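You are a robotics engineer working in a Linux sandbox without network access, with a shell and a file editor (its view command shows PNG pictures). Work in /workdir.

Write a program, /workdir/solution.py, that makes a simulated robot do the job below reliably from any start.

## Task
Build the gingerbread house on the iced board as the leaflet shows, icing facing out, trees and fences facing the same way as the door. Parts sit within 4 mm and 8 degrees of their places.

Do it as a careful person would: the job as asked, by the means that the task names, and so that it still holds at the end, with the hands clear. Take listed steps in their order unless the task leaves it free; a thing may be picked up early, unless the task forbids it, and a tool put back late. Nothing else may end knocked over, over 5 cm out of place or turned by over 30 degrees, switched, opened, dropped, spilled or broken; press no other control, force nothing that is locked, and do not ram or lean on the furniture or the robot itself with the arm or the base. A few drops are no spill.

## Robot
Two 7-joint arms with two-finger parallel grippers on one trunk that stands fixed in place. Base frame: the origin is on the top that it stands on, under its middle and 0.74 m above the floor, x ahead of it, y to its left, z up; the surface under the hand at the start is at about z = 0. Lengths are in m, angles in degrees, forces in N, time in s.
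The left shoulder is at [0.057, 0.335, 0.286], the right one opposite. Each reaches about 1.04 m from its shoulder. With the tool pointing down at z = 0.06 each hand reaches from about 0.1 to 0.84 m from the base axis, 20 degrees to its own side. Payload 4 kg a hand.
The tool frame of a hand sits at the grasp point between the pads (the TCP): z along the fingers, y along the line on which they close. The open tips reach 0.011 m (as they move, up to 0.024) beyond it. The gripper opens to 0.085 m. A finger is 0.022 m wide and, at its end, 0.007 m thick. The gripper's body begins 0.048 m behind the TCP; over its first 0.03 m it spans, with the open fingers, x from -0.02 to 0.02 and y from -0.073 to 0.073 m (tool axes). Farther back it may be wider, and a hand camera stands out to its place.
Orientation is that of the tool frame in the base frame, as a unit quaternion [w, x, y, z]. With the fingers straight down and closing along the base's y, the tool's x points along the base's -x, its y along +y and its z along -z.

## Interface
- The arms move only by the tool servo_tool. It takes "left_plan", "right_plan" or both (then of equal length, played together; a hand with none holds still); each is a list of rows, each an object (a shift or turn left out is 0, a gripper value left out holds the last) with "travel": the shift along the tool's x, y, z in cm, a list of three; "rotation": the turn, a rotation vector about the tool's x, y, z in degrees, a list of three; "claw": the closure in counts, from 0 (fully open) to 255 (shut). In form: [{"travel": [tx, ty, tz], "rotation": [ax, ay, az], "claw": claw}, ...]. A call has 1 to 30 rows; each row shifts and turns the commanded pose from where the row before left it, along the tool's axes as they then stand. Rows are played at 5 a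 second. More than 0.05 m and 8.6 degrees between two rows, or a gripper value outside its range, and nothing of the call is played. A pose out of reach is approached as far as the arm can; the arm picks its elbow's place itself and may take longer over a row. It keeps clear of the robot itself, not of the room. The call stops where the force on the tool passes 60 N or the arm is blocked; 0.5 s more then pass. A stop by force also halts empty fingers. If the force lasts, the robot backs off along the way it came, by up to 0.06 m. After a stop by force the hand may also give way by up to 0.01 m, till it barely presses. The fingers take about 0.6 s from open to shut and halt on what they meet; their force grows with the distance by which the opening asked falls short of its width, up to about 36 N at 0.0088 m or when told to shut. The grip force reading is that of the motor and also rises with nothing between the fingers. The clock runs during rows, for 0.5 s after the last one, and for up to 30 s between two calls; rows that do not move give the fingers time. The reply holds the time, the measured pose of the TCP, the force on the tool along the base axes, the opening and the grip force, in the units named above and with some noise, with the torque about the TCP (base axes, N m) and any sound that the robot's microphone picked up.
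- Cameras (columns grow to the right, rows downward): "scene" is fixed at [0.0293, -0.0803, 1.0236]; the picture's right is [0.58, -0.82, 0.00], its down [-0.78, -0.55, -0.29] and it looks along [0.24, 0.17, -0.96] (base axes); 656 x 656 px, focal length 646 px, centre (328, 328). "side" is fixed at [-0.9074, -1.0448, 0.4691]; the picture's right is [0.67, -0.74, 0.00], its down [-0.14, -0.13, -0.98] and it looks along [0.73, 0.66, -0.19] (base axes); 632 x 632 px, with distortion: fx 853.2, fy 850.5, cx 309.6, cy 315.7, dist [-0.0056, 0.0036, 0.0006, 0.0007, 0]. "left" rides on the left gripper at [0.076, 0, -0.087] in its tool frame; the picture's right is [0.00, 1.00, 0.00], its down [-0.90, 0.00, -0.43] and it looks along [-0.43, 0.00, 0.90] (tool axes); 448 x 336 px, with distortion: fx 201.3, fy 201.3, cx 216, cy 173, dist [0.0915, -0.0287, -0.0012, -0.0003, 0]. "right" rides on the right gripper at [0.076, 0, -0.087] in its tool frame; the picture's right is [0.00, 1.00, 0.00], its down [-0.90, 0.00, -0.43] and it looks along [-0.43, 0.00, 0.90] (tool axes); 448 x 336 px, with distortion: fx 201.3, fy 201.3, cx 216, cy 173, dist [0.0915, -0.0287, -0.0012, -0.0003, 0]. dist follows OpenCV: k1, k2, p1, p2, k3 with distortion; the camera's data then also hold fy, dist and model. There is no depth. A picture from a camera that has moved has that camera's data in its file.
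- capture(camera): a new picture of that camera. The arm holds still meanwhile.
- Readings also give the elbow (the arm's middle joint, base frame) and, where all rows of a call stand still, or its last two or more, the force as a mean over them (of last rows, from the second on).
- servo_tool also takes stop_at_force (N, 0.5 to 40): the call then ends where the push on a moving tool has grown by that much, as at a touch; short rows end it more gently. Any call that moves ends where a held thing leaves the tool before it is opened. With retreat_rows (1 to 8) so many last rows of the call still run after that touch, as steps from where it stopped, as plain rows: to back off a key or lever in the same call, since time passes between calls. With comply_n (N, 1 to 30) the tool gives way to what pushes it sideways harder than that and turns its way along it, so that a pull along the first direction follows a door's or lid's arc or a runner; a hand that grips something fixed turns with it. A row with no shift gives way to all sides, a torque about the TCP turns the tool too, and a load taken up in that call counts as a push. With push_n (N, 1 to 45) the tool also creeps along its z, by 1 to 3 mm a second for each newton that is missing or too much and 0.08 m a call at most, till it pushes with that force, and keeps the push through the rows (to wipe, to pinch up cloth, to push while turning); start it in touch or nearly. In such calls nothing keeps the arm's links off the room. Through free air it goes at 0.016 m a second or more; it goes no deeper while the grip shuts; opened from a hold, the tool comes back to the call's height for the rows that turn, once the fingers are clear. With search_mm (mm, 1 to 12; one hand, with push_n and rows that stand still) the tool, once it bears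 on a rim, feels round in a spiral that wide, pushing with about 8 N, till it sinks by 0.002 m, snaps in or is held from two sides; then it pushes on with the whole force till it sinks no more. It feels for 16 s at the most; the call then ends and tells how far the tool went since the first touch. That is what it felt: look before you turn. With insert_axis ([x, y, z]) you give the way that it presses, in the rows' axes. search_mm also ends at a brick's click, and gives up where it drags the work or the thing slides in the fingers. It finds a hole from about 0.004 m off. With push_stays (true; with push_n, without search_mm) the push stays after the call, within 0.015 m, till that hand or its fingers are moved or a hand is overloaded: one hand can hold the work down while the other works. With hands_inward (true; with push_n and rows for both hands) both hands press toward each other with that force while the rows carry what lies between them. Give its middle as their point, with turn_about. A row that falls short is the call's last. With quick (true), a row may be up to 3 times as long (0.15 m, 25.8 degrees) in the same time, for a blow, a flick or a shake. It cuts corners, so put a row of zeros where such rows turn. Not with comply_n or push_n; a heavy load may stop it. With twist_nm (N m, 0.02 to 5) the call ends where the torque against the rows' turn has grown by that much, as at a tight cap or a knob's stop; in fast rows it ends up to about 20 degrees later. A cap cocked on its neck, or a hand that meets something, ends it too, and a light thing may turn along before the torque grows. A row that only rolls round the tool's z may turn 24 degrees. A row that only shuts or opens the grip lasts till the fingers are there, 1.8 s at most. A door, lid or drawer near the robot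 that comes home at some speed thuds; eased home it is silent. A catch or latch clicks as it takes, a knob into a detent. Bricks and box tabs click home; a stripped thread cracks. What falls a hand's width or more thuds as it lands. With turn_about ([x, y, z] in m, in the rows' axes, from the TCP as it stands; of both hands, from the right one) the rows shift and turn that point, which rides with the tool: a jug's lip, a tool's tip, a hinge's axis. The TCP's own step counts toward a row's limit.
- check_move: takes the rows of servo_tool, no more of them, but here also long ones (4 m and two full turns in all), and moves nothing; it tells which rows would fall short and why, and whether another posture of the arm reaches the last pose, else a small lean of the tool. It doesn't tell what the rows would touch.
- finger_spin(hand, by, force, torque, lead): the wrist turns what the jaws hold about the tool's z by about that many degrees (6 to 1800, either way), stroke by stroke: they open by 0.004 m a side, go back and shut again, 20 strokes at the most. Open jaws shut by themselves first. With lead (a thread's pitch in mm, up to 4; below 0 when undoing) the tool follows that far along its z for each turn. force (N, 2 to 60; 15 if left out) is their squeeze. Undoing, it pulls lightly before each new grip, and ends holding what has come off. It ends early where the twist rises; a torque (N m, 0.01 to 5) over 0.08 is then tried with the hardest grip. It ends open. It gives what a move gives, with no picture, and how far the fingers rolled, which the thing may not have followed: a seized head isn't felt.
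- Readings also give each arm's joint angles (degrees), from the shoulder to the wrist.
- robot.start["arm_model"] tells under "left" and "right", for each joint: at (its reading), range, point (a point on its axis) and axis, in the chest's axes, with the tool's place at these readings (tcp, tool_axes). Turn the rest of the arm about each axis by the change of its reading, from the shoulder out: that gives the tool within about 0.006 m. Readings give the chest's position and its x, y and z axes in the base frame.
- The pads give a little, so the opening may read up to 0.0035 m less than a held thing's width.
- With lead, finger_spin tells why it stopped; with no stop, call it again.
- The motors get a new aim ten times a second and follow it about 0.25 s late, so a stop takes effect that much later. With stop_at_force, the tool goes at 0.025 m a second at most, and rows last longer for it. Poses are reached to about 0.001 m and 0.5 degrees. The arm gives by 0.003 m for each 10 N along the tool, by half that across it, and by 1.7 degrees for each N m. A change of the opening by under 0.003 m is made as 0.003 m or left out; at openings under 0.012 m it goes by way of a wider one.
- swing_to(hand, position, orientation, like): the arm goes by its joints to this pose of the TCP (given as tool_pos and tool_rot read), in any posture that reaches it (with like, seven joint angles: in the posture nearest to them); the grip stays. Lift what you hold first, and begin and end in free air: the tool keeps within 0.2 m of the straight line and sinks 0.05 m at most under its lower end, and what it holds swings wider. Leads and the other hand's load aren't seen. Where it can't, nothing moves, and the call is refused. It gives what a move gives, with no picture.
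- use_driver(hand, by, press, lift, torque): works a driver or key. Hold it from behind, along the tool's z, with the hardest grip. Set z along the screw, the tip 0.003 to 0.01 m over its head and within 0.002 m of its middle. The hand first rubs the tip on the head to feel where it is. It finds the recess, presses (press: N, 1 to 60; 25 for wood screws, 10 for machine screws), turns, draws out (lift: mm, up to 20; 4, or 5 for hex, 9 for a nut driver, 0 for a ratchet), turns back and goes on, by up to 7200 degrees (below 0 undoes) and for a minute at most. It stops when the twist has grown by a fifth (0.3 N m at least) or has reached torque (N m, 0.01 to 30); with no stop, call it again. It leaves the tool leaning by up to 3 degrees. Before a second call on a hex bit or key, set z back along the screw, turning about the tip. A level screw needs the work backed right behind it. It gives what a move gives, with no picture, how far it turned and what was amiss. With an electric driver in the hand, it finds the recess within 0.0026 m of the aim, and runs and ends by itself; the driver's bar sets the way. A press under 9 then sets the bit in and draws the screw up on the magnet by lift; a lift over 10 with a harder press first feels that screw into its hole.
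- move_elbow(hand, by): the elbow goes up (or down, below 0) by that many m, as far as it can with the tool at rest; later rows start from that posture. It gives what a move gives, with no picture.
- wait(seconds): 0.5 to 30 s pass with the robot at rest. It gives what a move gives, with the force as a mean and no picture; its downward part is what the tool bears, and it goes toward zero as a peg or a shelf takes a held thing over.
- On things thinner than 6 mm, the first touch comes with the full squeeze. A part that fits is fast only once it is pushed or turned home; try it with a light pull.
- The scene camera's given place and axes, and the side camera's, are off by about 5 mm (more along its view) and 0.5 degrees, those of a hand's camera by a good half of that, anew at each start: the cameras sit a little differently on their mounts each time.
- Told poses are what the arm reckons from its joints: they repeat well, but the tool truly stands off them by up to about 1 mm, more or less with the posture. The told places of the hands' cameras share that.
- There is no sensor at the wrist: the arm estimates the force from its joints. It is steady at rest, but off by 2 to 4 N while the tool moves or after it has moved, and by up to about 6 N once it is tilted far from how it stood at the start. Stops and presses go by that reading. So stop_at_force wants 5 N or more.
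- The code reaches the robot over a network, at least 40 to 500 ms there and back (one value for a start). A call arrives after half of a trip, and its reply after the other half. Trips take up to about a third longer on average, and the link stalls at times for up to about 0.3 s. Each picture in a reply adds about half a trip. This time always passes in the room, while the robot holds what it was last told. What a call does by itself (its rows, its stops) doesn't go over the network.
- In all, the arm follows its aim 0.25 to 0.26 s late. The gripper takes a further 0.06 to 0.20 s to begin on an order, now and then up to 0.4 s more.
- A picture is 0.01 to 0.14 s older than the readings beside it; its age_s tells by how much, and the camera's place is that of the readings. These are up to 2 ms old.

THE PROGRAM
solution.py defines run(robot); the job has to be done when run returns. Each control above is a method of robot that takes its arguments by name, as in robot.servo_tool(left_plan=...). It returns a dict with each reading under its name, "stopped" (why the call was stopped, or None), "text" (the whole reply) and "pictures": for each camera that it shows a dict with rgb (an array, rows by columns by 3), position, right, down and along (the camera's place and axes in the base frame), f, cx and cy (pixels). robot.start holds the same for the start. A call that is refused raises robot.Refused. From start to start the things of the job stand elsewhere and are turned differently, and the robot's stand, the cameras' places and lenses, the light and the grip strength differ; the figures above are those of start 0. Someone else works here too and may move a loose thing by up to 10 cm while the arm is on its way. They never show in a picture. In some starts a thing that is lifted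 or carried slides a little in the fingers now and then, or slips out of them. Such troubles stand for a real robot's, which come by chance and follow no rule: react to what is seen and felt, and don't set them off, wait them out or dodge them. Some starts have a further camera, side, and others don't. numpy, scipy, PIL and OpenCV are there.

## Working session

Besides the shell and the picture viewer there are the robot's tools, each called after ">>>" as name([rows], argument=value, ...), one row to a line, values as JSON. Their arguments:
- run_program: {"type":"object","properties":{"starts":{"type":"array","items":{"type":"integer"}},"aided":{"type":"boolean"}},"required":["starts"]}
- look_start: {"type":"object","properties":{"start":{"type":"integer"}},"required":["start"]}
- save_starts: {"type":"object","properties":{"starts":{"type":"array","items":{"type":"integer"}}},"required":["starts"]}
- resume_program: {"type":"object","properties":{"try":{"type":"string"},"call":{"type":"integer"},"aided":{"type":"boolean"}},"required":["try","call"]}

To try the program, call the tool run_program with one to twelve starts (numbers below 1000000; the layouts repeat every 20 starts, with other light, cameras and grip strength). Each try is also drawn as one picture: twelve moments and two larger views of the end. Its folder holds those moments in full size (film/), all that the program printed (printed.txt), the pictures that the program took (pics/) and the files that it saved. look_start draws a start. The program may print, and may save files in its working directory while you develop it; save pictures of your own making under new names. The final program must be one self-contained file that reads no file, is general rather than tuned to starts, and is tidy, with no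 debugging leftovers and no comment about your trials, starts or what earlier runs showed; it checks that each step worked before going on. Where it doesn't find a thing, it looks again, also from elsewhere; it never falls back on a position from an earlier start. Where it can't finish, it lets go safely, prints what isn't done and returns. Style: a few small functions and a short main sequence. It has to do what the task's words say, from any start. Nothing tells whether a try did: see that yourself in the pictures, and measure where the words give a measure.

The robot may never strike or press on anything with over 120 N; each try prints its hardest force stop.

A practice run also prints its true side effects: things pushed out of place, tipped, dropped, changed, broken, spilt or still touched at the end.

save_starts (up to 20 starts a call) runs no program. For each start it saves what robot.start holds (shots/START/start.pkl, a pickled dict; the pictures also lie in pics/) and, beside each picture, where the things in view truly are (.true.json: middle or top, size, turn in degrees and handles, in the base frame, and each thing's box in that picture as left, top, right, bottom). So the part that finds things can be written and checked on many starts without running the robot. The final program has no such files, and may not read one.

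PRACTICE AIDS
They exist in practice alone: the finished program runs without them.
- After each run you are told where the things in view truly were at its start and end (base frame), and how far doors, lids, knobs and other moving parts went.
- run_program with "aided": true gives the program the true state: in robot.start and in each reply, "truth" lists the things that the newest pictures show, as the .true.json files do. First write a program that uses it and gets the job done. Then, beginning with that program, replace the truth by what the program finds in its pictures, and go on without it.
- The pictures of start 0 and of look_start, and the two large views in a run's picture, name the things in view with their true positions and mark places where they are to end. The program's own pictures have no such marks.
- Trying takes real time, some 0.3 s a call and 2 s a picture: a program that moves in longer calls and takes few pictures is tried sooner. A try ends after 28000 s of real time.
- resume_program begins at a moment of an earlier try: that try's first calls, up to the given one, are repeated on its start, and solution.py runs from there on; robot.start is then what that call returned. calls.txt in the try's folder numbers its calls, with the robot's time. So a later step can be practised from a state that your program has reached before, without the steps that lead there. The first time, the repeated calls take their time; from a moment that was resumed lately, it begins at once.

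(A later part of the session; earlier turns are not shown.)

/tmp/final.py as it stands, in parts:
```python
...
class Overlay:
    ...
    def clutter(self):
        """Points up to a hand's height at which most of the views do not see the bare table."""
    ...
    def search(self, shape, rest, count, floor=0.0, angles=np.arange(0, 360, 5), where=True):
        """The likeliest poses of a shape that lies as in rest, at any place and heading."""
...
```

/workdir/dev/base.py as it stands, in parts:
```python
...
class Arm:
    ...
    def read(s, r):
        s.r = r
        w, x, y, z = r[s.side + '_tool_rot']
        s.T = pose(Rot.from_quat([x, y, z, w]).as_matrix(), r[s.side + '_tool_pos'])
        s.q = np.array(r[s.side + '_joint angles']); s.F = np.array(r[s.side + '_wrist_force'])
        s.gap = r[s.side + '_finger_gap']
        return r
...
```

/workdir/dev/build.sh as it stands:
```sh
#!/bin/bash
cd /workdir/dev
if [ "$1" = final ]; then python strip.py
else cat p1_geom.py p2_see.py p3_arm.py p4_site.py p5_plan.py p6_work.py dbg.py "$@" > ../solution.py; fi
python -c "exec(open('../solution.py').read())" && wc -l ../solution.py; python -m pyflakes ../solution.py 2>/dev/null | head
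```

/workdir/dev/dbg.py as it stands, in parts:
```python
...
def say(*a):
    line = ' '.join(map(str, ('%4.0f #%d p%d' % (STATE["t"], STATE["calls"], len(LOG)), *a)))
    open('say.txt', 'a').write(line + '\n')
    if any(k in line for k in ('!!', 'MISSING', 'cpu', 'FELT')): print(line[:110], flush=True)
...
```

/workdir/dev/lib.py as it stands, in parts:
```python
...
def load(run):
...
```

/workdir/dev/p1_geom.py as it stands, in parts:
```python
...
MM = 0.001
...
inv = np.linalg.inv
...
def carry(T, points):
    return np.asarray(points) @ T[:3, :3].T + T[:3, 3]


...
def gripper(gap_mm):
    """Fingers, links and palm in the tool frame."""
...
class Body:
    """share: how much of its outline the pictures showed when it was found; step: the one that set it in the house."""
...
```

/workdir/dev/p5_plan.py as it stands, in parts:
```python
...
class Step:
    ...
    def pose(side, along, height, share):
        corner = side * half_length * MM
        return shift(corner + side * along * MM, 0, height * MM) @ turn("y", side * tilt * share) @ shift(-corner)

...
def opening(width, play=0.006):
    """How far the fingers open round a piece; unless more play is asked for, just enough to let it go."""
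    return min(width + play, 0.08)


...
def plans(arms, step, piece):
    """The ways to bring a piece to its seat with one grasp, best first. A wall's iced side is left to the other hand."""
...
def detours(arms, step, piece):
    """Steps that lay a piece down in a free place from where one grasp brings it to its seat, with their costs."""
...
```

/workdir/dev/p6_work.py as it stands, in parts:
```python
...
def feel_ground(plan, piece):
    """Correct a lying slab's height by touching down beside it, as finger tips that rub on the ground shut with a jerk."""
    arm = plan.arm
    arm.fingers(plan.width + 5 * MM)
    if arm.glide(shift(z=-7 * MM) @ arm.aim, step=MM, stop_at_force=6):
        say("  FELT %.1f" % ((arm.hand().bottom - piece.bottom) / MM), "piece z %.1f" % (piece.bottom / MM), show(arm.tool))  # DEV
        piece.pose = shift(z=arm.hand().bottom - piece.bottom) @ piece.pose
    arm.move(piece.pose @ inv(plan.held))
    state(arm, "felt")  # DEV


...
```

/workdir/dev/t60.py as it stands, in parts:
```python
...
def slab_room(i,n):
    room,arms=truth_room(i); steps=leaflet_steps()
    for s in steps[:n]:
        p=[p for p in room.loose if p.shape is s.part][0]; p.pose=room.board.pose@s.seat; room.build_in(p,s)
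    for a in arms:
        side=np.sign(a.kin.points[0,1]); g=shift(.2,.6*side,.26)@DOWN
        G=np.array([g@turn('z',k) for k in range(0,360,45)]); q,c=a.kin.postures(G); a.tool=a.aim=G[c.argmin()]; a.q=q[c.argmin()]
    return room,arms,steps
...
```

```bash
cd /workdir/runs; grep -n -A28 "STEP right roof slab" 070_start137/say.txt | cut -c1-200; echo; sed -n '/STEP lollipop/,/STEP left fence/p' 070_start137/say.txt | cut -c1-190 | grep -v "board\|regard" | head -60
```

```text
207: 550 #298 p79 STEP right roof slab
208- 562 #305 p80   refit roof slab [0.3 0.7 0.3] ypr [0. 0. 0.] 173/181 
209- 562 #305 p80   PLACED right roof slab 372.9 mm 63.3 deg [  76.6 -335.6  162.8] ypr [ 42.7  29.5 -28.1]
210- 562 #305 p80   plan right cost 4.0 tilt 15 [-4.1 -0.  20.7] ypr [-180.   15. -180.] [ 79.  58.   4.  61.   4.  48. -30.] [ 77.  50.  11.  78.  20.  84. -70.]
211- 569 #307 p80   plan right cost 4.0 tilt 15 [ 4.1 -0.  20.7] ypr [  0.  15. 180.] [ 73.  59. -10.  60.  20.  49. 141.] [ 77.  50.  11.  78.  20.  84. 110.]
212- 569 #307 p80   plan right cost 5.2 tilt 0 [-0.  -0.  18.8] ypr [-180.    0. -180.] [ 74.  71.   1.  30.  -1.  79. -24.] [ 67.  54.   7.  68.  13.  94. -65.]
213- 586 #313 p81   refit roof slab [ 1.5 -2.   0.1] ypr [ 0.   0.1 -0.1] 173/190 
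214- 589 #314 p81     [around] [0.2 0.5 0.4] ypr [ 0.  -0.1  0.1] F=[0.0, -1.4, -1.2] gap=80.0 grip=0.0
215- 593 #317 p81     [felt] [0.5 0.1 0.4] ypr [0. 0. 0.] F=[-3.3, -1.2, 0.0] gap=70.7 grip=0.0
216- 596 #320 p81     pinch 0.0006666666666666666 0.066 0.1
217- 598 #322 p81     pinch 0.0006666666666666666 0.066 0.1
218- 601 #324 p81     pinch 0.0006666666666666666 0.066 0.0
219- 603 #326 p81     pinch 0.0006666666666666666 0.066 0.1
220- 605 #328 p81     pinch 0.0006666666666666666 0.066 0.1
221- 608 #330 p81     pinch 0.0006666666666666666 0.066 0.0
222- 610 #332 p81     pinch 0.0006666666666666666 0.066 0.0
223- 612 #334 p81     pinch 0.0006666666666666666 0.066 0.1
224- 614 #336 p81     pinch 0.0006666666666666666 0.066 0.1
225- 617 #338 p81     pinch 0.0006666666666666666 0.066 0.0
226- 619 #340 p81     pinch 0.001 0.066 1.5
227- 619 #340 p81     [shut] [ 0.4  0.1 -0. ] ypr [ 0.  -0.1  0.1] F=[-3.0, -1.3, -0.3] gap=66.0 grip=1.5
228- 621 #341 p81     [lifted] [ 0.2 -0.1  0.2] ypr [0.  0.1 0.1] F=[-1.3, -0.8, -0.5] gap=66.0 grip=1.8
229- 627 #344 p81     [entry] [0.3 0.3 0.3] ypr [-0.1  0.2  0.1] F=[-1.9, -0.3, -2.2] gap=66.0 grip=2.2
230- 643 #346 p81   watch [0.01 0.33 0.02] [-41.  43.  -4. 128. -34.  70.  49.]
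231- 643 #348 p83   board [ 3.   0.4 -0.1] ypr [ 0.1 -0.  -0. ] [('126/126', '[ 0.1  0.  -0.6] ypr [ 0.  -0.1 -0. ]'), ('53/53', '[ 0.4 -1.6 -2. ] ypr [-0.   0.  -0.1]')]
232- 643 #348 p83   regard roof slab [-0.5 -0.3  1.9] ypr [ 0.  -0.4 -0.3] 158/183 
233- 643 #348 p83     at [-1.3  5.3 29.8] ypr [ 0.1 -0.3 -0.3] F [-1.9, -0.3, -2.2] grip 2.2
234- 646 #351 p85   board [-0.1 -0.2 -0.1] ypr [ 0. -0. -0.] [('102/102', '[ 0.1  0.  -0.4] ypr [-0.  -0.1  0. ]'), ('53/53', '[ 0.4 -1.5 -1.9] ypr [-0.   0.  -0.1]')]
235- 646 #351 p85   regard roof slab [-0.4 -0.1  0.1] ypr [-0.  -0.4 -0. ] 97/126 

 935 #508 p123 STEP lollipop
 950 #515 p124   refit lollipop [-0.1 -0.6 -0.3] ypr [ 0.   0.  -0.1] 66/66 
 950 #515 p124   PLACED lollipop 235.8 mm 256.7 deg [193.3  59.5  -2.7] ypr [-9.2 82.1 -4. ]
 950 #515 p124   plan left cost 3.1 tilt 1 [ 51.2 -23.9  20.6] ypr [ 155.  -82. -180.] [ 76.  34.   0. 112.   0.  35. -45.] [ 75.  31.  -0. 119.   0.  30.  69.]
 998 #522 p125   refit lollipop [-0.2  0.4 -1.1] ypr [ 0.  -0.  -0.1] 66/66 
1001 #523 p125     [around] [ 0.4 -0.5  0.5] ypr [-0.1 -0.  -0.1] F=[0.8, -1.4, 1.4] gap=37.5 grip=0.0
1003 #524 p125     [shut] [ 0.2 -0.6 -0.7] ypr [-0.1 -0.  -0.1] F=[0.8, 0.2, 4.2] gap=21.7 grip=22.8
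1005 #525 p125     [lifted] [ 0.2 -0.5 -0.1] ypr [ 0.  -0.  -0.1] F=[0.1, -2.1, 1.3] gap=21.7 grip=22.7
1018 #529 p125   !! left stopped in row 1 (left hand): the force on the tool changed by as much as was asked; the commanded pose now lies on the row's line, as far along as the tool got []
1019 #530 p125     [open] [0. 0. 0.] ypr [-0.  0. -0.] F=[-0.4, -1.5, 0.8] gap=34.1 grip=0.0
1039 #537 p126   refit lollipop [0.1 1.  0.8] ypr [ 0.  -0.   0.9] 66/66 
1039 #537 p126   plan right cost 5.7 tilt 29 [-44.4   0.   49. ] ypr [  0. -53. 180.] [ 67.  43.  -2. 102.  -4.  64.  -7.] [  5.  56. -16.  83. -34.  74. 137.]
1059 #542 p127   refit lollipop [0.6 0.9 0.8] ypr [-0.   0.   0.5] 46/52 
1062 #543 p127     [around] [ 0.2  0.3 -0. ] ypr [0.  0.1 0.2] F=[-1.4, -2.2, -0.3] gap=38.1 grip=0.1
1063 #544 p127     [shut] [ 0.1  0.2 -0.2] ypr [0.  0.1 0.2] F=[-1.6, -2.4, -0.2] gap=22.0 grip=22.6
1065 #545 p127     [lifted] [-0.3  0.4  0.3] ypr [0.  0.2 0.2] F=[-0.3, -1.1, -2.1] gap=22.0 grip=23.0
1078 #548 p127     [entry] [-0.8  0.2 -0. ] ypr [ 0.2  0.1 -0. ] F=[0.2, -2.5, 0.1] gap=22.0 grip=22.1
1088 #552 p127   watch [-0.05  0.17  0.04] [ -9.  38. -16. 129. -80.  54. -21.]
1088 #554 p129     at [ 0.5  0.4 39.3] ypr [-0.1  0.7  1. ] F [0.2, -2.5, 0.1] grip 22.1
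1091 #557 p131     at [ 0.1 -0.6 18.4] ypr [-0.  -0.6 -0.5] F [-1.1, 1.0, -1.4] grip 22.4
1095 #561 p131     [poised] [-0.5 -0.2 -0.3] ypr [-0.2  0.2 -0.2] F=[-0.9, 0.6, -1.1] gap=22.0 grip=22.2
1097 #562 p131   !! right stopped in row 4 (right hand): the force on the tool changed by as much as was asked; the commanded pose now lies on the row's line, as far along as the tool got []
1097 #562 p131     [in] [-0.  0.  0.] ypr [ 0.  0. -0.] F=[-1.6, 0.2, -0.5] gap=22.0 grip=22.4
1097 #564 p133     at [ 0.6 -0.8 11.9] ypr [-0.1 -0.2 -1. ] F [-1.6, 0.2, -0.5] grip 22.4
1097 #564 p133   MISSED
1099 #567 p135     at [ 0.2  0.9 18. ] ypr [ 0.2 -0.2  0.9] F [-2.9, -0.5, -2.0] grip 22.5
1104 #571 p135     [poised] [ 0.5 -0.1  0. ] ypr [ 0.2 -0.   0.4] F=[-2.5, -1.7, -3.3] gap=22.0 grip=22.5
1105 #572 p135     [in] [-0.1 -0.2  0.2] ypr [ 0.2 -0.   0.4] F=[-1.0, -1.0, -2.1] gap=22.0 grip=22.1
1105 #574 p137     at [-0.1 -0.   8.3] ypr [ 0.2 -0.2  0.1] F [-1.0, -1.0, -2.1] grip 22.1
1107 #575 p137     [seated] [-0.3  0.2  0.1] ypr [ 0.2 -0.   0.4] F=[-1.5, -0.7, -1.2] gap=22.0 grip=22.4
1107 #577 p139     at [-0.1 -0.5 -0.1] ypr [ 0.1 -0.3 -0. ] F [-1.5, -0.7, -1.2] grip 22.4
1109 #578 p139     [open] [-0.1  0.2 -0. ] ypr [ 0.2 -0.   0.4] F=[-1.6, -0.5, -1.4] gap=34.1 grip=0.1
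1113 #581 p141   PLACED lollipop 1.2 mm 0.4 deg [ 2.3 -1.3 -0.1] ypr [ 0.3 -2.5 -0.9]
1113 #581 p141   PLACED lollipop 1.2 mm 0.4 deg [ 2.3 -1.3 -0.1] ypr [ 0.3 -2.5 -0.9]
1113 #581 p141   TRUE 
1113 #581 p141 STEP left fence
```

```bash
cd /workdir/runs; for r in 070_*; do echo == $r; grep "PLACED\|TROUBLE\|MISSED\|AMISS\|slid?" $r/say.txt | awk '{ if ($4=="PLACED") { s=""; for(i=5;i<=NF;i++){ if($i=="mm"){print substr(s,1,length(s)); break}; s=s" "$i} } else print $4,$5,$6,$7,$8,$9,$10}' | uniq | head -22 | tr '\n' ';'; echo; done; echo; sed -n '/STEP lollipop/,/STEP left fence/p' 070_start155/say.txt | cut -c1-190 | grep  "plan\|around\|shut\|TROUBLE\|refit\|!!"
```

```text
== 070_start121
 door gable 237.7; door gable 0.5; window gable 333.0; window gable 1.2; left wall 156.9; left wall 1.0; right wall 376.2; right wall 0.9; left roof slab 182.1; left roof slab 0.8; right roof slab 422.7;slid? 128/191 138/193 [-1.2 0. -0.5] ypr;slid? 54/111 54/111 [1. 0.1 0.2] ypr;slid? 65/140 74/138 [-5.4 -0.2 -2.8] ypr; right roof slab 1.5; chimney 312.6;slid? 61/96 67/94 [ 0.2 -1.7 -4.7]; chimney 1.0; left tree 266.5; left tree 1.8; right tree 217.8; right tree 1.8;
== 070_start137
 door gable 220.3; door gable 1.0; window gable 388.1; window gable 1.6; left wall 262.6; left wall 0.4; right wall 319.1; right wall 0.9; left roof slab 262.7;slid? 122/197 122/198 [-0.3 -0.6 1.9] ypr;slid? 107/166 111/165 [-0.3 -0.1 -0.2] ypr;slid? 89/133 90/133 [ 0.5 -0.2 0.1];slid? 107/179 107/179 [-0.3 1.3 -0.5] ypr; left roof slab 1.5; right roof slab 372.9; right roof slab 0.8; chimney 339.3;slid? 21/39 21/39 [-0.2 -1.1 -0.6] ypr;slid? 61/94 61/94 [ 0.2 0.2 -0.3]; chimney 1.3; left tree 123.2; left tree 1.6;
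== 070_start138
 door gable 249.9; door gable 0.4; window gable 388.8; window gable 0.8; left wall 210.0; left wall 1.1; right wall 428.7; right wall 0.3; left roof slab 301.5; left roof slab 1.0; right roof slab 470.8;slid? 106/168 106/168 [ 0.1 -0.7 -0.2]; right roof slab 1.4; chimney 323.8;slid? 54/84 55/84 [ 1.2 -0.6 -0.2];slid? 33/58 37/62 [-1.9 0.1 1. ];slid? 21/42 16/23 [ 7.4 0.1 -2.; chimney 0.6; left tree 279.9; left tree 1.0; right tree 238.6; right tree 1.6;
== 070_start141
 door gable 237.5; door gable 0.5; window gable 332.4; window gable 1.0; left wall 155.4; left wall 0.6; right wall 376.6; right wall 0.5; left roof slab 182.3; left roof slab 1.0; right roof slab 422.4;slid? 61/114 61/114 [ 0.2 0.1 -0.2];slid? 86/143 86/143 [-0.1 -0.5 -1.2] ypr; right roof slab 1.3; chimney 313.2; chimney 2.3; left tree 266.8; left tree 1.7; right tree 217.4; right tree 1.3; lollipop 263.1; lollipop 0.6;
== 070_start155
 door gable 233.7; door gable 1.0; window gable 348.2; window gable 0.8; left wall 170.2; left wall 0.9; right wall 392.1; right wall 0.8; left roof slab 276.2; left roof slab 1.0; right roof slab 398.3;slid? 81/124 81/124 [-0.1 0.5 -0. ]; right roof slab 1.3; chimney 317.8; chimney 0.2; left tree 252.0; left tree 1.1; right tree 196.8; right tree 1.9; lollipop 211.4;TROUBLE the fingers met something beside the; lollipop 210.6;
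== 070_start157
 door gable 220.7; door gable 0.8; window gable 386.8; window gable 0.8; left wall 262.6; left wall 0.4; right wall 317.9; right wall 0.6; left roof slab 260.7;slid? 130/204 130/204 [-0. -0.1 -0.1] ypr;slid? 94/143 94/143 [ 0.2 -0. -0.3];slid? 93/161 93/161 [-0.4 1.4 0.2] ypr; left roof slab 1.1; right roof slab 370.3;slid? 76/120 76/120 [ 0.6 0.1 -0.9]; right roof slab 1.0; chimney 335.2;slid? 26/45 26/45 [ 0.1 0.2 -0.1];slid? 29/46 30/46 [ 0. 0.9 -0.8];slid? 63/98 63/98 [ 0.3 -0. -0.4]; chimney 0.5; left tree 122.6;

 937 #508 p124   refit lollipop [ 0.   0.4 -0.4] ypr [0.  0.  0.5] 66/66 
 937 #508 p124   plan right cost 7.9 tilt 29 [43.3 -0.  50.9] ypr [180. -53. 180.] [  47.   44.   28.  106.    4.   52. -132.] [ 99.  43.  18. 119.  37.  57.  27.]
 987 #513 p125   refit lollipop [-0.3 -0.   1.3] ypr [-0.  -0.   0.3] 66/66 
 989 #514 p125   !! right stopped in row 2 (right hand): the force on the tool changed by as much as was asked; the commanded pose now lies on the row's line, as far along as the tool got []
 989 #514 p125 TROUBLE the fingers met something beside the lollipop
1110 #560 p141   refit lollipop [ 0.2 -0.  -0.7] ypr [-0.  -0.   0.4] 66/66 
1110 #560 p141   plan right cost 15.3 tilt 22 [48.2  0.  44.1] ypr [-180.  -60. -180.] [  44.   40.   26.  111.    2.   46. -128.] [ 86.  48.  -3. 116.  48.  72.  11.]
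1158 #565 p142   refit lollipop [ 0.3 -0.6  0.7] ypr [-0.  -0.   0.2] 66/66 
1161 #566 p142     [around] [ 0.2 -0.2  0.2] ypr [ 0.   0.1 -0.1] F=[-0.7, 0.5, 3.5] gap=28.8 grip=0.1
1162 #567 p142     [shut] [-0.1 -0.2  0.1] ypr [ 0.   0.1 -0.1] F=[-0.6, 0.5, 3.6] gap=21.7 grip=25.4
```

```bash
cd /workdir/runs; cat > ../dev/ls2.py <<'E'
import re,glob,numpy as np
rows=[]
for f in sorted(glob.glob('/workdir/runs/0[3-9]*/say.txt')):
    L=open(f).read().split('\n'); step=''; cur=None
    for i,l in enumerate(L):
        if ' STEP ' in l: step=l.split('STEP ')[1]
        if step!='lollipop': continue
        m=re.search(r'plan (\w+) cost [\d.]+ tilt (\d+)',l)
        if m: tilt=int(m.group(2))
        m=re.search(r'\[(around|shut)\] \[(.*?)\] ypr .*F=\[(.*?)\] gap=([\d.]+) grip=([\d.-]+)',l)
        if m:
            d=[float(x) for x in m.group(2).split()]; F=eval(m.group(3))
            if m.group(1)=='around': a=(d[2],F[2])
            else:
                out='ok'
                for k in L[i+1:i+60]:
                    if 'TROUBLE' in k: out=k.split('TROUBLE')[1][:40]; break
                    if '[open]' in k: break
                rows.append((f.split('/')[-2],tilt,a[1],F[2]-a[1],d[2]-a[0],float(m.group(4)),float(m.group(5)),out))
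print(len(rows))
for r in rows:
    if r[-1]!='ok' : print('%s tilt %d F %.1f dF %.1f dz %.1f gap %.1f grip %.0f %s'%r)
ok=np.array([r[1:7] for r in rows if r[-1]=='ok']); print('ok',len(ok),'dF pct',np.percentile(ok[:,2],[5,25,50,75,90,97]),'dz',np.percentile(ok[:,3],[3,10,50,90]),'tilts',np.percentile(ok[:,0],[10,50,90]))
E
python ../dev/ls2.py
```

```text
75
031_start39 tilt 37 F 0.6 dF 0.2 dz -0.1 gap 21.7 grip 41  there is no way for the lollipop
031_start39 tilt 37 F -0.2 dF 0.2 dz -0.3 gap 21.7 grip 40  there is no way for the lollipop
031_start39 tilt 37 F 0.7 dF 0.1 dz -0.2 gap 21.7 grip 41  there is no way for the lollipop
033_start48 tilt 0 F 2.1 dF -0.4 dz -0.3 gap 6.0 grip 18  no hand can get a close look
033_start48 tilt 22 F 1.4 dF 0.2 dz -0.1 gap 21.6 grip 16  no hand can get a close look
034_start52 tilt 31 F 1.6 dF 0.1 dz -0.2 gap 67.5 grip 6  the right arm was stopped: stopped (rig
034_start52 tilt 22 F 1.9 dF 0.2 dz -0.0 gap 21.6 grip 30  no hand can take the lollipop
034_start66 tilt 22 F 1.3 dF -0.4 dz -0.4 gap 22.0 grip 21  no hand can take the lollipop
034_start68 tilt 10 F 0.8 dF -0.1 dz -0.5 gap 21.6 grip 21  the left arm was stopped: stopped in ro
034_start68 tilt 22 F 0.9 dF -0.8 dz -0.5 gap 21.6 grip 22  the left arm was stopped: stopped in ro
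050_start56 tilt 13 F 1.9 dF 0.7 dz -0.8 gap 65.2 grip 1  the fingers missed the lollipop
050_start56 tilt 14 F 2.1 dF 0.7 dz -1.0 gap 65.6 grip 1  the fingers missed the lollipop
050_start56 tilt 14 F 1.3 dF 0.5 dz -0.9 gap 65.6 grip 0  the fingers missed the lollipop
050_start56 tilt 14 F 1.8 dF 0.9 dz -1.1 gap 66.0 grip 1  the fingers missed the lollipop
050_start56 tilt 15 F 1.2 dF 0.9 dz -0.8 gap 65.2 grip 1  the fingers missed the lollipop
ok 60 dF pct [-0.7    0.     0.1    0.3    0.51   2.569] dz [-0.946 -0.41  -0.15   0.2  ] tilts [10. 22. 44.]
```

```bash
cd /workdir/dev; sed -i 's/shift(z=-7 \* MM) @ arm.aim, step=MM/shift(z=-10 * MM) @ arm.aim, step=MM/' p6_work.py; cat > t64.py <<'E'
exec(open('t60.py').read().split('\nif __name__')[0])
def restore(f):
    d=pickle.load(open(f,'rb')); i=int(f.split('start')[1].split('/')[0])%20
    room,arms,steps=slab_room(i,0); U=lambda b:Body(globals()[b[0]],b[1])
    room.loose,room.built,more,(room.board,room.unseen)=[[U(b) for b in d[k]] for k in ('loose','built','fixed','two')]
    room.fixed[1:]=more; room.clutter=cKDTree(d['clutter']); return room,arms,steps
for f in sys.argv[1:]:
    room,arms,steps=restore(f); n=len(room.built); st=steps[n]; p=[p for p in room.loose if p.shape is st.part][0]
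    pl=next(plans(arms,st,p),None)
    if pl is None:
        c,aside=min(islice(detours(arms,st,p),2),key=lambda f:f[0]); pl=next(plans(arms,aside,p))
    G=p.pose@inv(pl.held); out=[]
    for play in (.016,.011,.007):
        pts=carry(G,gripper(round(opening(pl.width,play)/MM)).skin); d=room.clutter.query(pts)[0]*1000
        out.append('min %.1f n<4 %d n<7 %d'%(d.min(),(d<4).sum(),(d<7).sum()))
    print(f.split('/')[-2:],'cost %.1f gap %.0f'%(pl.cost,pl.gap*1000),' | '.join(out),flush=True)
E
ls ../runs/0[3-7]*/state9.pkl | wc -l; L=($(ls ../runs/0[457]*/state9.pkl)); echo ${#L[@]}; (timeout 500 python t64.py ${L[@]:0:14} > /tmp/a.txt 2>&1 & timeout 500 python t64.py ${L[@]:14} > /tmp/b.txt 2>&1; wait); cat /tmp/a.txt /tmp/b.txt
```

```text
44
19
['041_start52', 'state9.pkl'] cost 8.6 gap 80 min 55.8 n<4 0 n<7 0 | min 55.8 n<4 0 n<7 0 | min 55.8 n<4 0 n<7 0
['041_start56', 'state9.pkl'] cost 5.6 gap 38 min 58.9 n<4 0 n<7 0 | min 60.5 n<4 0 n<7 0 | min 61.8 n<4 0 n<7 0
['041_start57', 'state9.pkl'] cost 3.1 gap 38 min 125.4 n<4 0 n<7 0 | min 125.5 n<4 0 n<7 0 | min 125.5 n<4 0 n<7 0
['041_start58', 'state9.pkl'] cost 7.1 gap 38 min 5.3 n<4 0 n<7 4 | min 5.3 n<4 0 n<7 2 | min 5.9 n<4 0 n<7 1
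['041_start59', 'state9.pkl'] cost 5.9 gap 38 min 32.0 n<4 0 n<7 0 | min 33.5 n<4 0 n<7 0 | min 34.7 n<4 0 n<7 0
['041_start60', 'state9.pkl'] cost 5.2 gap 38 min 127.8 n<4 0 n<7 0 | min 129.8 n<4 0 n<7 0 | min 131.4 n<4 0 n<7 0
['041_start62', 'state9.pkl'] cost 5.1 gap 22 min 103.4 n<4 0 n<7 0 | min 103.1 n<4 0 n<7 0 | min 102.9 n<4 0 n<7 0
['041_start66', 'state9.pkl'] cost 7.5 gap 38 min 3.5 n<4 1 n<7 2 | min 3.5 n<4 1 n<7 2 | min 3.5 n<4 1 n<7 2
['049_start56', 'state9.pkl'] cost 10.4 gap 38 min 1.3 n<4 47 n<7 123 | min 0.8 n<4 44 n<7 117 | min 1.4 n<4 49 n<7 119
['050_start56', 'state9.pkl'] cost 7.7 gap 38 min 122.5 n<4 0 n<7 0 | min 122.5 n<4 0 n<7 0 | min 122.5 n<4 0 n<7 0
Traceback (most recent call last):
  File "/workdir/dev/t64.py", line 8, in <module>
    room,arms,steps=restore(f); n=len(room.built); st=steps[n]; p=[p for p in room.loose if p.shape is st.part][0]
                                                                  ~~~~~~~~~~~~~~~~~~~~~~~~~~~~~~~~~~~~~~~~~~~~~^^^
IndexError: list index out of range
['070_start137', 'state9.pkl'] cost 3.1 gap 38 min 125.5 n<4 0 n<7 0 | min 125.5 n<4 0 n<7 0 | min 125.5 n<4 0 n<7 0
['070_start138', 'state9.pkl'] cost 9.5 gap 38 min 9.1 n<4 0 n<7 0 | min 10.3 n<4 0 n<7 0 | min 11.0 n<4 0 n<7 0
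['070_start141', 'state9.pkl'] cost 1.0 gap 38 min 40.0 n<4 0 n<7 0 | min 40.7 n<4 0 n<7 0 | min 41.4 n<4 0 n<7 0
['070_start155', 'state9.pkl'] cost 8.0 gap 38 min 1.8 n<4 3 n<7 12 | min 1.4 n<4 2 n<7 9 | min 1.4 n<4 1 n<7 6
['070_start157', 'state9.pkl'] cost 1.9 gap 38 min 122.2 n<4 0 n<7 0 | min 123.5 n<4 0 n<7 0 | min 124.2 n<4 0 n<7 0
```

```bash
cd /workdir/dev; grep -n "10 \* MM) @ arm.aim" p6_work.py; ./build.sh final; python unused.py; awk '{ if (length($0)>m) m=length($0) } END {print m}' ../solution.py; grep -n "DEV\|say(\|state(" ../solution.py | head; cp ../solution.py final_v5.py; mkdir -p old/071; cp p?_*.py old/071/; diff final_v4.py final_v5.py | head -90
```

```text
36:    if arm.glide(shift(z=-10 * MM) @ arm.aim, step=MM, stop_at_force=6):
1930 ../solution.py
long plans 29
unused def run
unused local rim eye
attrs set, never read []
undefined []
1930 lines; over 130: 0 over 120: 35 max 130
130
309c309
<             [Hold((0, 0, 4), 66, both_ways(15, 30, 45), 1.5)],
---
>             [Hold((0, 0, 4), 66, both_ways(15, 30, 45), 2.2)],
331c331
<     finger = [(y, z), (y, z - 38), (y - 1, z - 56), (y + 28, z - 60), (y + 26, z - 49), (y + 13, z - 40),
---
>     finger = [(y, z), (y, z - 38), (y - 1, z - 56), (y + 28, z - 60), (y + 30, z - 47), (y + 13, z - 22),
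355a356,359
>     @property
>     def bottom(self):
>         return carry(self.pose, self.shape.skin)[:, 2].min()
> 
867a872,874
>     def bumps_near(self, grasp):
>         return sum(norm((grasp - bump)[:3, 3]) < 0.015 and abs(grasp[:3, 1] @ bump[:3, 1]) > 0.9 for bump in self.bumps)
> 
1461c1468
<     ground = 0.018 if carry(piece.pose, piece.shape.skin)[:, 2].min() > 0.009 else 0.0
---
>     ground = 0.018 if piece.bottom > 0.009 else 0.0
1469d1475
<             failed = sum(norm((G - bump)[:3, 3]) < 0.015 and abs(G[:3, 1] @ bump[:3, 1]) > 0.9 for bump in room.bumps)
1471c1477
<                 yield G, grip.width, grip.cost + (tilt_of(G) / 28) ** 2 + 4 * failed
---
>                 yield G, grip.width, grip.cost + (tilt_of(G) / 28) ** 2 + 4 * room.bumps_near(G)
1492c1498
<     lowest = carry(grasp, gripper(round(opening(width, 0.016) / MM)).skin)[:, 2].min()
---
>     lowest = Body(gripper(round(opening(width, 0.016) / MM)), grasp).bottom
1516c1522,1523
<     for play, penalty in ((0.016, 0), (0.007, 5)) if plan.cost < np.inf else ():
---
>     plays = [(0.007, 0)] if room.bumps_near(grasp) else [(0.016, 0), (0.007, 5)]
>     for play, penalty in plays if plan.cost < np.inf else ():
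1651a1659,1667
> def feel_ground(plan, piece):
>     """Correct a lying slab's height by touching down beside it, as finger tips that rub on the ground shut with a jerk."""
>     arm = plan.arm
>     arm.fingers(plan.width + 5 * MM)
>     if arm.glide(shift(z=-10 * MM) @ arm.aim, step=MM, stop_at_force=6):
>         piece.pose = shift(z=arm.hand().bottom - piece.bottom) @ piece.pose
>     arm.move(piece.pose @ inv(plan.held))
> 
> 
1660a1677,1678
>     if piece.shape is SLAB and plan.width > 0.03 and tilt_of(piece.pose) < 5:
>         feel_ground(plan, piece)
1669c1687
<     arm.move(above @ grasp, step=0.008)
---
>     arm.move(above @ arm.aim, step=0.008)
```

>>> run_program(starts=[160,162,164,166,168,173,175,177])

```text
start 160: the program ran to its end; ended at 1222 s after 659 calls; force stops 0; side effects: none; picture: runs/071_start160/film.png
truly, at the start (base frame, m): iced board middle [0.346, 0.009, 0.009], turned -93.0 degrees; door gable middle [0.467, 0.25, 0.059], turned -86.0 degrees; window gable middle [0.458, 0.39, 0.059], turned -86.0 degrees; gingerbread wall middle [0.399, 0.386, 0.038], turned -86.0 degrees; biscuit tree middle [0.42, -0.17, 0.041], turned -115.0 degrees; biscuit fence middle [0.353, -0.169, 0.025], turned -115.0 degrees; gingerbread wall middle [0.407, 0.246, 0.038], turned -86.0 degrees; biscuit tree middle [0.387, -0.238, 0.041], turned -115.0 degrees; biscuit fence middle [0.311, -0.26, 0.025], turned -115.0 degrees; red lollipop middle [0.184, -0.1, 0.008], turned 176.0 degrees; roof slab middle [0.218, 0.361, 0.012], turned -126.0 degrees; roof slab middle [0.193, 0.206, 0.012], turned -164.0 degrees; biscuit chimney middle [0.487, -0.165, 0.019], turned -147.0 degrees; biscuit rack middle [0.433, 0.318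, 0.009], turned -86.0 degrees; gingerbread leaflet middle [0.629, 0.02, 0.133], turned -90.0 degrees; biscuit rack middle [0.359, -0.227, 0.009], turned -115.0 degrees
truly, at the end (base frame, m): iced board middle [0.346, 0.009, 0.009], turned -92.0 degrees; door gable middle [0.336, 0.009, 0.059], turned -93.0 degrees; window gable middle [0.427, 0.005, 0.059], turned 87.0 degrees; gingerbread wall middle [0.38, -0.034, 0.038], turned -3.0 degrees; biscuit tree middle [0.298, 0.077, 0.041], turned -92.0 degrees; biscuit fence middle [0.255, 0.066, 0.025], turned -92.0 degrees; gingerbread wall middle [0.384, 0.049, 0.038], turned 178.0 degrees; biscuit tree middle [0.291, -0.055, 0.041], turned -93.0 degrees; biscuit fence middle [0.25, -0.038, 0.025], turned -92.0 degrees; red lollipop middle [0.293, -0.014, 0.04], turned 58.0 degrees; roof slab middle [0.38, -0.027, 0.098], turned -93.0 degrees; roof slab middle [0.383, 0.041, 0.098], turned 87.0 degrees; biscuit chimney middle [0.381, 0.007, 0.128], turned -93.0 degrees; piston rod middle [0.275, -0.49, 0.05], turned -90.0 degrees; white piston middle [0.275, -0.73, 0.014], turned -90.0 degrees; press foot middle [0.365, -0.62, 0.013], turned -90.0 degrees
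The house is built.

start 162: the program ran to its end; ended at 1536 s after 685 calls; force stops 0; side effects: none; picture: runs/071_start162/film.png
truly, at the start (base frame, m): iced board middle [0.228, -0.131, 0.009], turned -97.0 degrees; door gable middle [0.353, 0.076, 0.059], turned -96.0 degrees; window gable middle [0.367, 0.216, 0.059], turned -96.0 degrees; gingerbread wall middle [0.307, 0.222, 0.038], turned -96.0 degrees; biscuit tree middle [0.297, -0.314, 0.041], turned -102.0 degrees; biscuit fence middle [0.233, -0.33, 0.025], turned -102.0 degrees; gingerbread wall middle [0.293, 0.082, 0.038], turned -96.0 degrees; biscuit tree middle [0.282, -0.389, 0.041], turned -102.0 degrees; biscuit fence middle [0.213, -0.428, 0.025], turned -102.0 degrees; red lollipop middle [0.429, -0.382, 0.008], turned 82.0 degrees; roof slab middle [0.157, 0.186, 0.012], turned -88.0 degrees; roof slab middle [0.169, 0.042, 0.012], turned -83.0 degrees; biscuit chimney middle [0.056, -0.204, 0.019], turned 21.0 degrees; chilled dough log middle [0.315, -0.55, 0.04], turned -90.0 degrees; clear barrel middle [0.315, -0.64, 0.05], turned -90.0 degrees; gingerbread leaflet middle [0.519, -0.117, 0.133], turned -92.0 degrees
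truly, at the end (base frame, m): iced board middle [0.228, -0.131, 0.009], turned -97.0 degrees; door gable middle [0.219, -0.129, 0.059], turned -97.0 degrees; window gable middle [0.308, -0.141, 0.059], turned 83.0 degrees; gingerbread wall middle [0.258, -0.177, 0.038], turned -7.0 degrees; biscuit tree middle [0.185, -0.059, 0.041], turned -97.0 degrees; biscuit fence middle [0.142, -0.067, 0.025], turned -97.0 degrees; gingerbread wall middle [0.269, -0.094, 0.038], turned 173.0 degrees; biscuit tree middle [0.168, -0.19, 0.041], turned -97.0 degrees; biscuit fence middle [0.128, -0.17, 0.025], turned -97.0 degrees; red lollipop middle [0.173, -0.15, 0.04], turned 44.0 degrees; roof slab middle [0.261, -0.17, 0.098], turned 82.0 degrees; roof slab middle [0.269, -0.101, 0.098], turned -98.0 degrees; biscuit chimney middle [0.265, -0.136, 0.128], turned 82.0 degrees; piston rod middle [0.175, -0.64, 0.05], turned -90.0 degrees; star disc middle [0.175, -0.568, 0.033], turned -90.0 degrees; clear barrel middle [0.315, -0.64, 0.05], turned -90.0 degrees
The house is built.

start 164: the program ran to its end; ended at 1370 s after 698 calls; force stops 0; side effects: none; picture: runs/071_start164/film.png
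truly, at the start (base frame, m): iced board middle [0.391, -0.034, 0.009], turned -85.0 degrees; door gable middle [0.404, 0.189, 0.059], turned -90.0 degrees; window gable middle [0.403, 0.329, 0.059], turned -90.0 degrees; gingerbread wall middle [0.343, 0.328, 0.038], turned -90.0 degrees; biscuit tree middle [0.381, -0.213, 0.041], turned -85.0 degrees; biscuit fence middle [0.324, -0.246, 0.025], turned -85.0 degrees; gingerbread wall middle [0.344, 0.188, 0.038], turned -90.0 degrees; biscuit tree middle [0.388, -0.289, 0.041], turned -85.0 degrees; biscuit fence middle [0.332, -0.346, 0.025], turned -85.0 degrees; red lollipop middle [0.513, -0.325, 0.008], turned 113.0 degrees; roof slab middle [0.242, 0.359, 0.012], turned -156.0 degrees; roof slab middle [0.23, 0.174, 0.012], turned 136.0 degrees; biscuit chimney middle [0.183, -0.325, 0.019], turned 82.0 degrees; biscuit rack middle [0.358, -0.294, 0.009], turned -85.0 degrees; gingerbread leaflet middle [0.629, -0.03, 0.133], turned -90.0 degrees; biscuit rack middle [0.374, 0.258, 0.009], turned -90.0 degrees
truly, at the end (base frame, m): iced board middle [0.391, -0.035, 0.009], turned -85.0 degrees; door gable middle [0.381, -0.036, 0.059], turned -85.0 degrees; window gable middle [0.471, -0.028, 0.059], turned 95.0 degrees; gingerbread wall middle [0.43, -0.073, 0.038], turned 5.0 degrees; biscuit tree middle [0.334, 0.026, 0.041], turned -85.0 degrees; biscuit fence middle [0.293, 0.009, 0.025], turned -85.0 degrees; gingerbread wall middle [0.422, 0.01, 0.038], turned -175.0 degrees; biscuit tree middle [0.346, -0.105, 0.041], turned -85.0 degrees; biscuit fence middle [0.302, -0.095, 0.025], turned -85.0 degrees; red lollipop middle [0.342, -0.066, 0.04], turned 69.0 degrees; roof slab middle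 [0.43, -0.066, 0.098], turned -85.0 degrees; roof slab middle [0.422, 0.002, 0.098], turned 95.0 degrees; biscuit chimney middle [0.427, -0.032, 0.128], turned 95.0 degrees; piston rod middle [0.275, -0.54, 0.05], turned -90.0 degrees; star disc middle [0.275, -0.468, 0.033], turned -90.0 degrees; parts holder middle [0.275, -0.5, 0.016], turned -90.0 degrees
The house is built.

start 166: the program ran to its end; ended at 1325 s after 680 calls; force stops 0; side effects: none; picture: runs/071_start166/film.png
truly, at the start (base frame, m): iced board middle [0.4, -0.019, 0.009], turned -88.0 degrees; door gable middle [0.468, 0.196, 0.059], turned -94.0 degrees; window gable middle [0.478, 0.336, 0.059], turned -94.0 degrees; gingerbread wall middle [0.418, 0.34, 0.038], turned -94.0 degrees; biscuit tree middle [0.39, -0.171, 0.041], turned -83.0 degrees; biscuit fence middle [0.334, -0.206, 0.025], turned -83.0 degrees; gingerbread wall middle [0.408, 0.2, 0.038], turned -94.0 degrees; biscuit tree middle [0.399, -0.246, 0.041], turned -83.0 degrees; biscuit fence middle [0.346, -0.305, 0.025], turned -83.0 degrees; red lollipop middle [0.515, -0.367, 0.008], turned -70.0 degrees; roof slab middle [0.208, 0.293, 0.012], turned 158.0 degrees; roof slab middle [0.275, 0.15, 0.012], turned -93.0 degrees; biscuit chimney middle [0.224, -0.209, 0.019], turned 50.0 degrees; biscuit rack middle [0.443, 0.268, 0.009], turned -94.0 degrees; gingerbread leaflet middle [0.628, 0.01, 0.133], turned -90.0 degrees; biscuit rack middle [0.37, -0.252, 0.009], turned -83.0 degrees
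truly, at the end (base frame, m): iced board middle [0.4, -0.019, 0.009], turned -88.0 degrees; door gable middle [0.39, -0.019, 0.059], turned -88.0 degrees; window gable middle [0.48, -0.017, 0.059], turned 92.0 degrees; gingerbread wall middle [0.437, -0.059, 0.038], turned 2.0 degrees; biscuit tree middle [0.346, 0.045, 0.041], turned -88.0 degrees; biscuit fence middle [0.305, 0.03, 0.025], turned -88.0 degrees; gingerbread wall middle [0.434, 0.023, 0.038], turned -178.0 degrees; biscuit tree middle [0.35, -0.087, 0.041], turned -88.0 degrees; biscuit fence middle [0.308, -0.074, 0.025], turned -88.0 degrees; red lollipop middle [0.349, -0.047, 0.04], turned 63.0 degrees; roof slab middle [0.437, -0.053, 0.098], turned 91.0 degrees; roof slab middle [0.434, 0.016, 0.098], turned -89.0 degrees; biscuit chimney middle [0.437, -0.018, 0.128], turned 91.0 degrees; piston rod middle [0.275, -0.54, 0.05], turned -90.0 degrees; star disc middle [0.275, -0.468, 0.033], turned -90.0 degrees; parts holder middle [0.275, -0.5, 0.016], turned -90.0 degrees
The house is built.

start 168: the program ran to its end; ended at 1447 s after 655 calls; force stops 0; side effects: none; picture: runs/071_start168/film.png
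truly, at the start (base frame, m): iced board middle [0.362, -0.119, 0.009], turned -89.0 degrees; door gable middle [0.464, 0.089, 0.059], turned -91.0 degrees; window gable middle [0.466, 0.229, 0.059], turned -91.0 degrees; gingerbread wall middle [0.406, 0.23, 0.038], turned -91.0 degrees; biscuit tree middle [0.415, -0.282, 0.041], turned -90.0 degrees; biscuit fence middle [0.355, -0.31, 0.025], turned -90.0 degrees; gingerbread wall middle [0.404, 0.09, 0.038], turned -91.0 degrees; biscuit tree middle [0.415, -0.358, 0.041], turned -90.0 degrees; biscuit fence middle [0.355, -0.41, 0.025], turned -90.0 degrees; red lollipop middle [0.195, -0.311, 0.008], turned -103.0 degrees; roof slab middle [0.185, 0.227, 0.012], turned -18.0 degrees; roof slab middle [0.134, 0.051, 0.012], turned 63.0 degrees; biscuit chimney middle [0.484, -0.28, 0.019], turned -174.0 degrees; biscuit rack middle [0.385, -0.36, 0.009], turned -90.0 degrees; gingerbread leaflet middle [0.617, -0.173, 0.133], turned -91.0 degrees; chilled dough log middle [0.415, -0.55, 0.04], turned -90.0 degrees
truly, at the end (base frame, m): iced board middle [0.362, -0.119, 0.009], turned -89.0 degrees; door gable middle [0.352, -0.119, 0.059], turned -89.0 degrees; window gable middle [0.442, -0.117, 0.059], turned 91.0 degrees; gingerbread wall middle [0.398, -0.16, 0.038], turned 1.0 degrees; biscuit tree middle [0.308, -0.054, 0.041], turned -88.0 degrees; biscuit fence middle [0.267, -0.069, 0.025], turned -89.0 degrees; gingerbread wall middle [0.395, -0.077, 0.038], turned -179.0 degrees; biscuit tree middle [0.311, -0.187, 0.041], turned -89.0 degrees; biscuit fence middle [0.269, -0.173, 0.025], turned -89.0 degrees; red lollipop middle [0.311, -0.146, 0.04], turned 76.0 degrees; roof slab middle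 [0.398, -0.153, 0.098], turned 91.0 degrees; roof slab middle [0.396, -0.084, 0.098], turned 91.0 degrees; biscuit chimney middle [0.396, -0.118, 0.128], turned 91.0 degrees; piston rod middle [0.275, -0.64, 0.05], turned -90.0 degrees; star disc middle [0.275, -0.568, 0.033], turned -90.0 degrees; parts holder middle [0.275, -0.6, 0.016], turned -90.0 degrees
The house is built.

start 173: the program ran to its end; ended at 1389 s after 731 calls; force stops 0; side effects: none; picture: runs/071_start173/film.png
truly, at the start (base frame, m): iced board middle [0.333, -0.031, 0.009], turned -85.0 degrees; door gable middle [0.474, 0.164, 0.059], turned -95.0 degrees; window gable middle [0.485, 0.304, 0.059], turned -95.0 degrees; gingerbread wall middle [0.425, 0.309, 0.038], turned -95.0 degrees; biscuit tree middle [0.432, -0.224, 0.041], turned -83.0 degrees; biscuit fence middle [0.376, -0.259, 0.025], turned -83.0 degrees; gingerbread wall middle [0.414, 0.169, 0.038], turned -95.0 degrees; biscuit tree middle [0.442, -0.299, 0.041], turned -83.0 degrees; biscuit fence middle [0.389, -0.358, 0.025], turned -83.0 degrees; red lollipop middle [0.175, -0.178, 0.008], turned -103.0 degrees; roof slab middle [0.301, 0.328, 0.012], turned 115.0 degrees; roof slab middle [0.274, 0.176, 0.012], turned -111.0 degrees; biscuit chimney middle [0.21, -0.35, 0.019], turned 93.0 degrees; biscuit rack middle [0.449, 0.237, 0.009], turned -95.0 degrees; gingerbread leaflet middle [0.629, -0.03, 0.133], turned -90.0 degrees; biscuit rack middle [0.412, -0.305, 0.009], turned -83.0 degrees
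truly, at the end (base frame, m): iced board middle [0.333, -0.031, 0.009], turned -85.0 degrees; door gable middle [0.323, -0.031, 0.059], turned -85.0 degrees; window gable middle [0.413, -0.024, 0.059], turned 95.0 degrees; gingerbread wall middle [0.372, -0.069, 0.038], turned 5.0 degrees; biscuit tree middle [0.276, 0.03, 0.041], turned -85.0 degrees; biscuit fence middle [0.235, 0.013, 0.025], turned -85.0 degrees; gingerbread wall middle [0.365, 0.014, 0.038], turned -175.0 degrees; biscuit tree middle [0.287, -0.101, 0.041], turned -85.0 degrees; biscuit fence middle [0.244, -0.09, 0.025], turned -85.0 degrees; red lollipop middle [0.284, -0.061, 0.04], turned 52.0 degrees; roof slab middle [0.372, -0.062, 0.098], turned -85.0 degrees; roof slab middle [0.366, 0.007, 0.098], turned -85.0 degrees; biscuit chimney middle [0.369, -0.028, 0.128], turned 95.0 degrees; piston rod middle [0.275, -0.54, 0.05], turned -90.0 degrees; star disc middle [0.275, -0.468, 0.033], turned -90.0 degrees; parts holder middle [0.275, -0.5, 0.016], turned -90.0 degrees
chimney: the chimney is not where it was
The house is built.

start 175: the program ran to its end; ended at 1541 s after 744 calls; force stops 0; side effects: none; picture: runs/071_start175/film.png
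truly, at the start (base frame, m): iced board middle [0.336, -0.081, 0.009], turned -84.0 degrees; door gable middle [0.413, 0.135, 0.059], turned -88.0 degrees; window gable middle [0.408, 0.275, 0.059], turned -88.0 degrees; gingerbread wall middle [0.348, 0.273, 0.038], turned -88.0 degrees; biscuit tree middle [0.363, -0.258, 0.041], turned -86.0 degrees; biscuit fence middle [0.305, -0.29, 0.025], turned -86.0 degrees; gingerbread wall middle [0.353, 0.133, 0.038], turned -88.0 degrees; biscuit tree middle [0.368, -0.334, 0.041], turned -86.0 degrees; biscuit fence middle [0.312, -0.39, 0.025], turned -86.0 degrees; red lollipop middle [0.406, -0.283, 0.008], turned -153.0 degrees; roof slab middle [0.17, 0.221, 0.012], turned -142.0 degrees; roof slab middle [0.149, 0.1, 0.012], turned -95.0 degrees; biscuit chimney middle [0.188, -0.312, 0.019], turned 147.0 degrees; gingerbread leaflet middle [0.579, -0.08, 0.133], turned -90.0 degrees; biscuit rack middle [0.338, -0.338, 0.009], turned -86.0 degrees; biscuit rack middle [0.381, 0.204, 0.009], turned -88.0 degrees
truly, at the end (base frame, m): iced board middle [0.336, -0.08, 0.009], turned -85.0 degrees; door gable middle [0.326, -0.081, 0.059], turned -85.0 degrees; window gable middle [0.416, -0.073, 0.059], turned 95.0 degrees; gingerbread wall middle [0.376, -0.118, 0.038], turned 5.0 degrees; biscuit tree middle [0.278, -0.02, 0.041], turned -84.0 degrees; biscuit fence middle [0.238, -0.037, 0.025], turned -84.0 degrees; gingerbread wall middle [0.367, -0.035, 0.038], turned -175.0 degrees; biscuit tree middle [0.291, -0.151, 0.041], turned -84.0 degrees; biscuit fence middle [0.247, -0.14, 0.025], turned -84.0 degrees; red lollipop middle [0.287, -0.111, 0.04], turned 131.0 degrees; roof slab middle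 [0.375, -0.111, 0.098], turned 95.0 degrees; roof slab middle [0.368, -0.043, 0.098], turned -85.0 degrees; biscuit chimney middle [0.372, -0.077, 0.128], turned 95.0 degrees; piston rod middle [0.225, -0.59, 0.05], turned -90.0 degrees; star disc middle [0.225, -0.518, 0.033], turned -90.0 degrees; parts holder middle [0.225, -0.55, 0.016], turned -90.0 degrees
lollipop: the fingers met something beside the lollipop
The house is built.

start 177: the program ran to its end; ended at 1330 s after 673 calls; force stops 0; side effects: none; picture: runs/071_start177/film.png
truly, at the start (base frame, m): iced board middle [0.361, -0.039, 0.009], turned 90.0 degrees; door gable middle [0.436, 0.171, 0.059], turned -95.0 degrees; window gable middle [0.447, 0.311, 0.059], turned -95.0 degrees; gingerbread wall middle [0.387, 0.316, 0.038], turned -95.0 degrees; biscuit tree middle [0.336, -0.202, 0.041], turned -87.0 degrees; biscuit fence middle [0.278, -0.233, 0.025], turned -87.0 degrees; gingerbread wall middle [0.376, 0.176, 0.038], turned -95.0 degrees; biscuit tree middle [0.34, -0.278, 0.041], turned -87.0 degrees; biscuit fence middle [0.283, -0.333, 0.025], turned -87.0 degrees; red lollipop middle [0.186, -0.069, 0.008], turned -96.0 degrees; roof slab middle [0.252, 0.349, 0.012], turned -40.0 degrees; roof slab middle [0.145, 0.097, 0.012], turned 172.0 degrees; biscuit chimney middle [0.423, -0.343, 0.019], turned 70.0 degrees; biscuit rack middle [0.412, 0.244, 0.009], turned -95.0 degrees; gingerbread leaflet middle [0.599, 0.007, 0.133], turned -87.0 degrees; biscuit rack middle [0.31, -0.282, 0.009], turned -87.0 degrees
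truly, at the end (base frame, m): iced board middle [0.361, -0.039, 0.009], turned 90.0 degrees; door gable middle [0.371, -0.04, 0.059], turned 90.0 degrees; window gable middle [0.281, -0.038, 0.059], turned -91.0 degrees; gingerbread wall middle [0.326, 0.003, 0.038], turned 180.0 degrees; biscuit tree middle [0.412, -0.106, 0.041], turned 89.0 degrees; biscuit fence middle [0.454, -0.093, 0.025], turned 89.0 degrees; gingerbread wall middle [0.326, -0.081, 0.038], turned 0.0 degrees; biscuit tree middle [0.414, 0.026, 0.041], turned 90.0 degrees; biscuit fence middle [0.455, 0.011, 0.025], turned 89.0 degrees; red lollipop middle [0.413, -0.013, 0.04], turned -134.0 degrees; roof slab middle [0.326, -0.005, 0.098], turned -91.0 degrees; roof slab middle [0.326, -0.073, 0.098], turned 89.0 degrees; biscuit chimney middle [0.325, -0.039, 0.128], turned 89.0 degrees; piston rod middle [0.275, -0.54, 0.05], turned -90.0 degrees; star disc middle [0.275, -0.468, 0.033], turned -90.0 degrees; parts holder middle [0.275, -0.5, 0.016], turned -90.0 degrees
The house is built.
```

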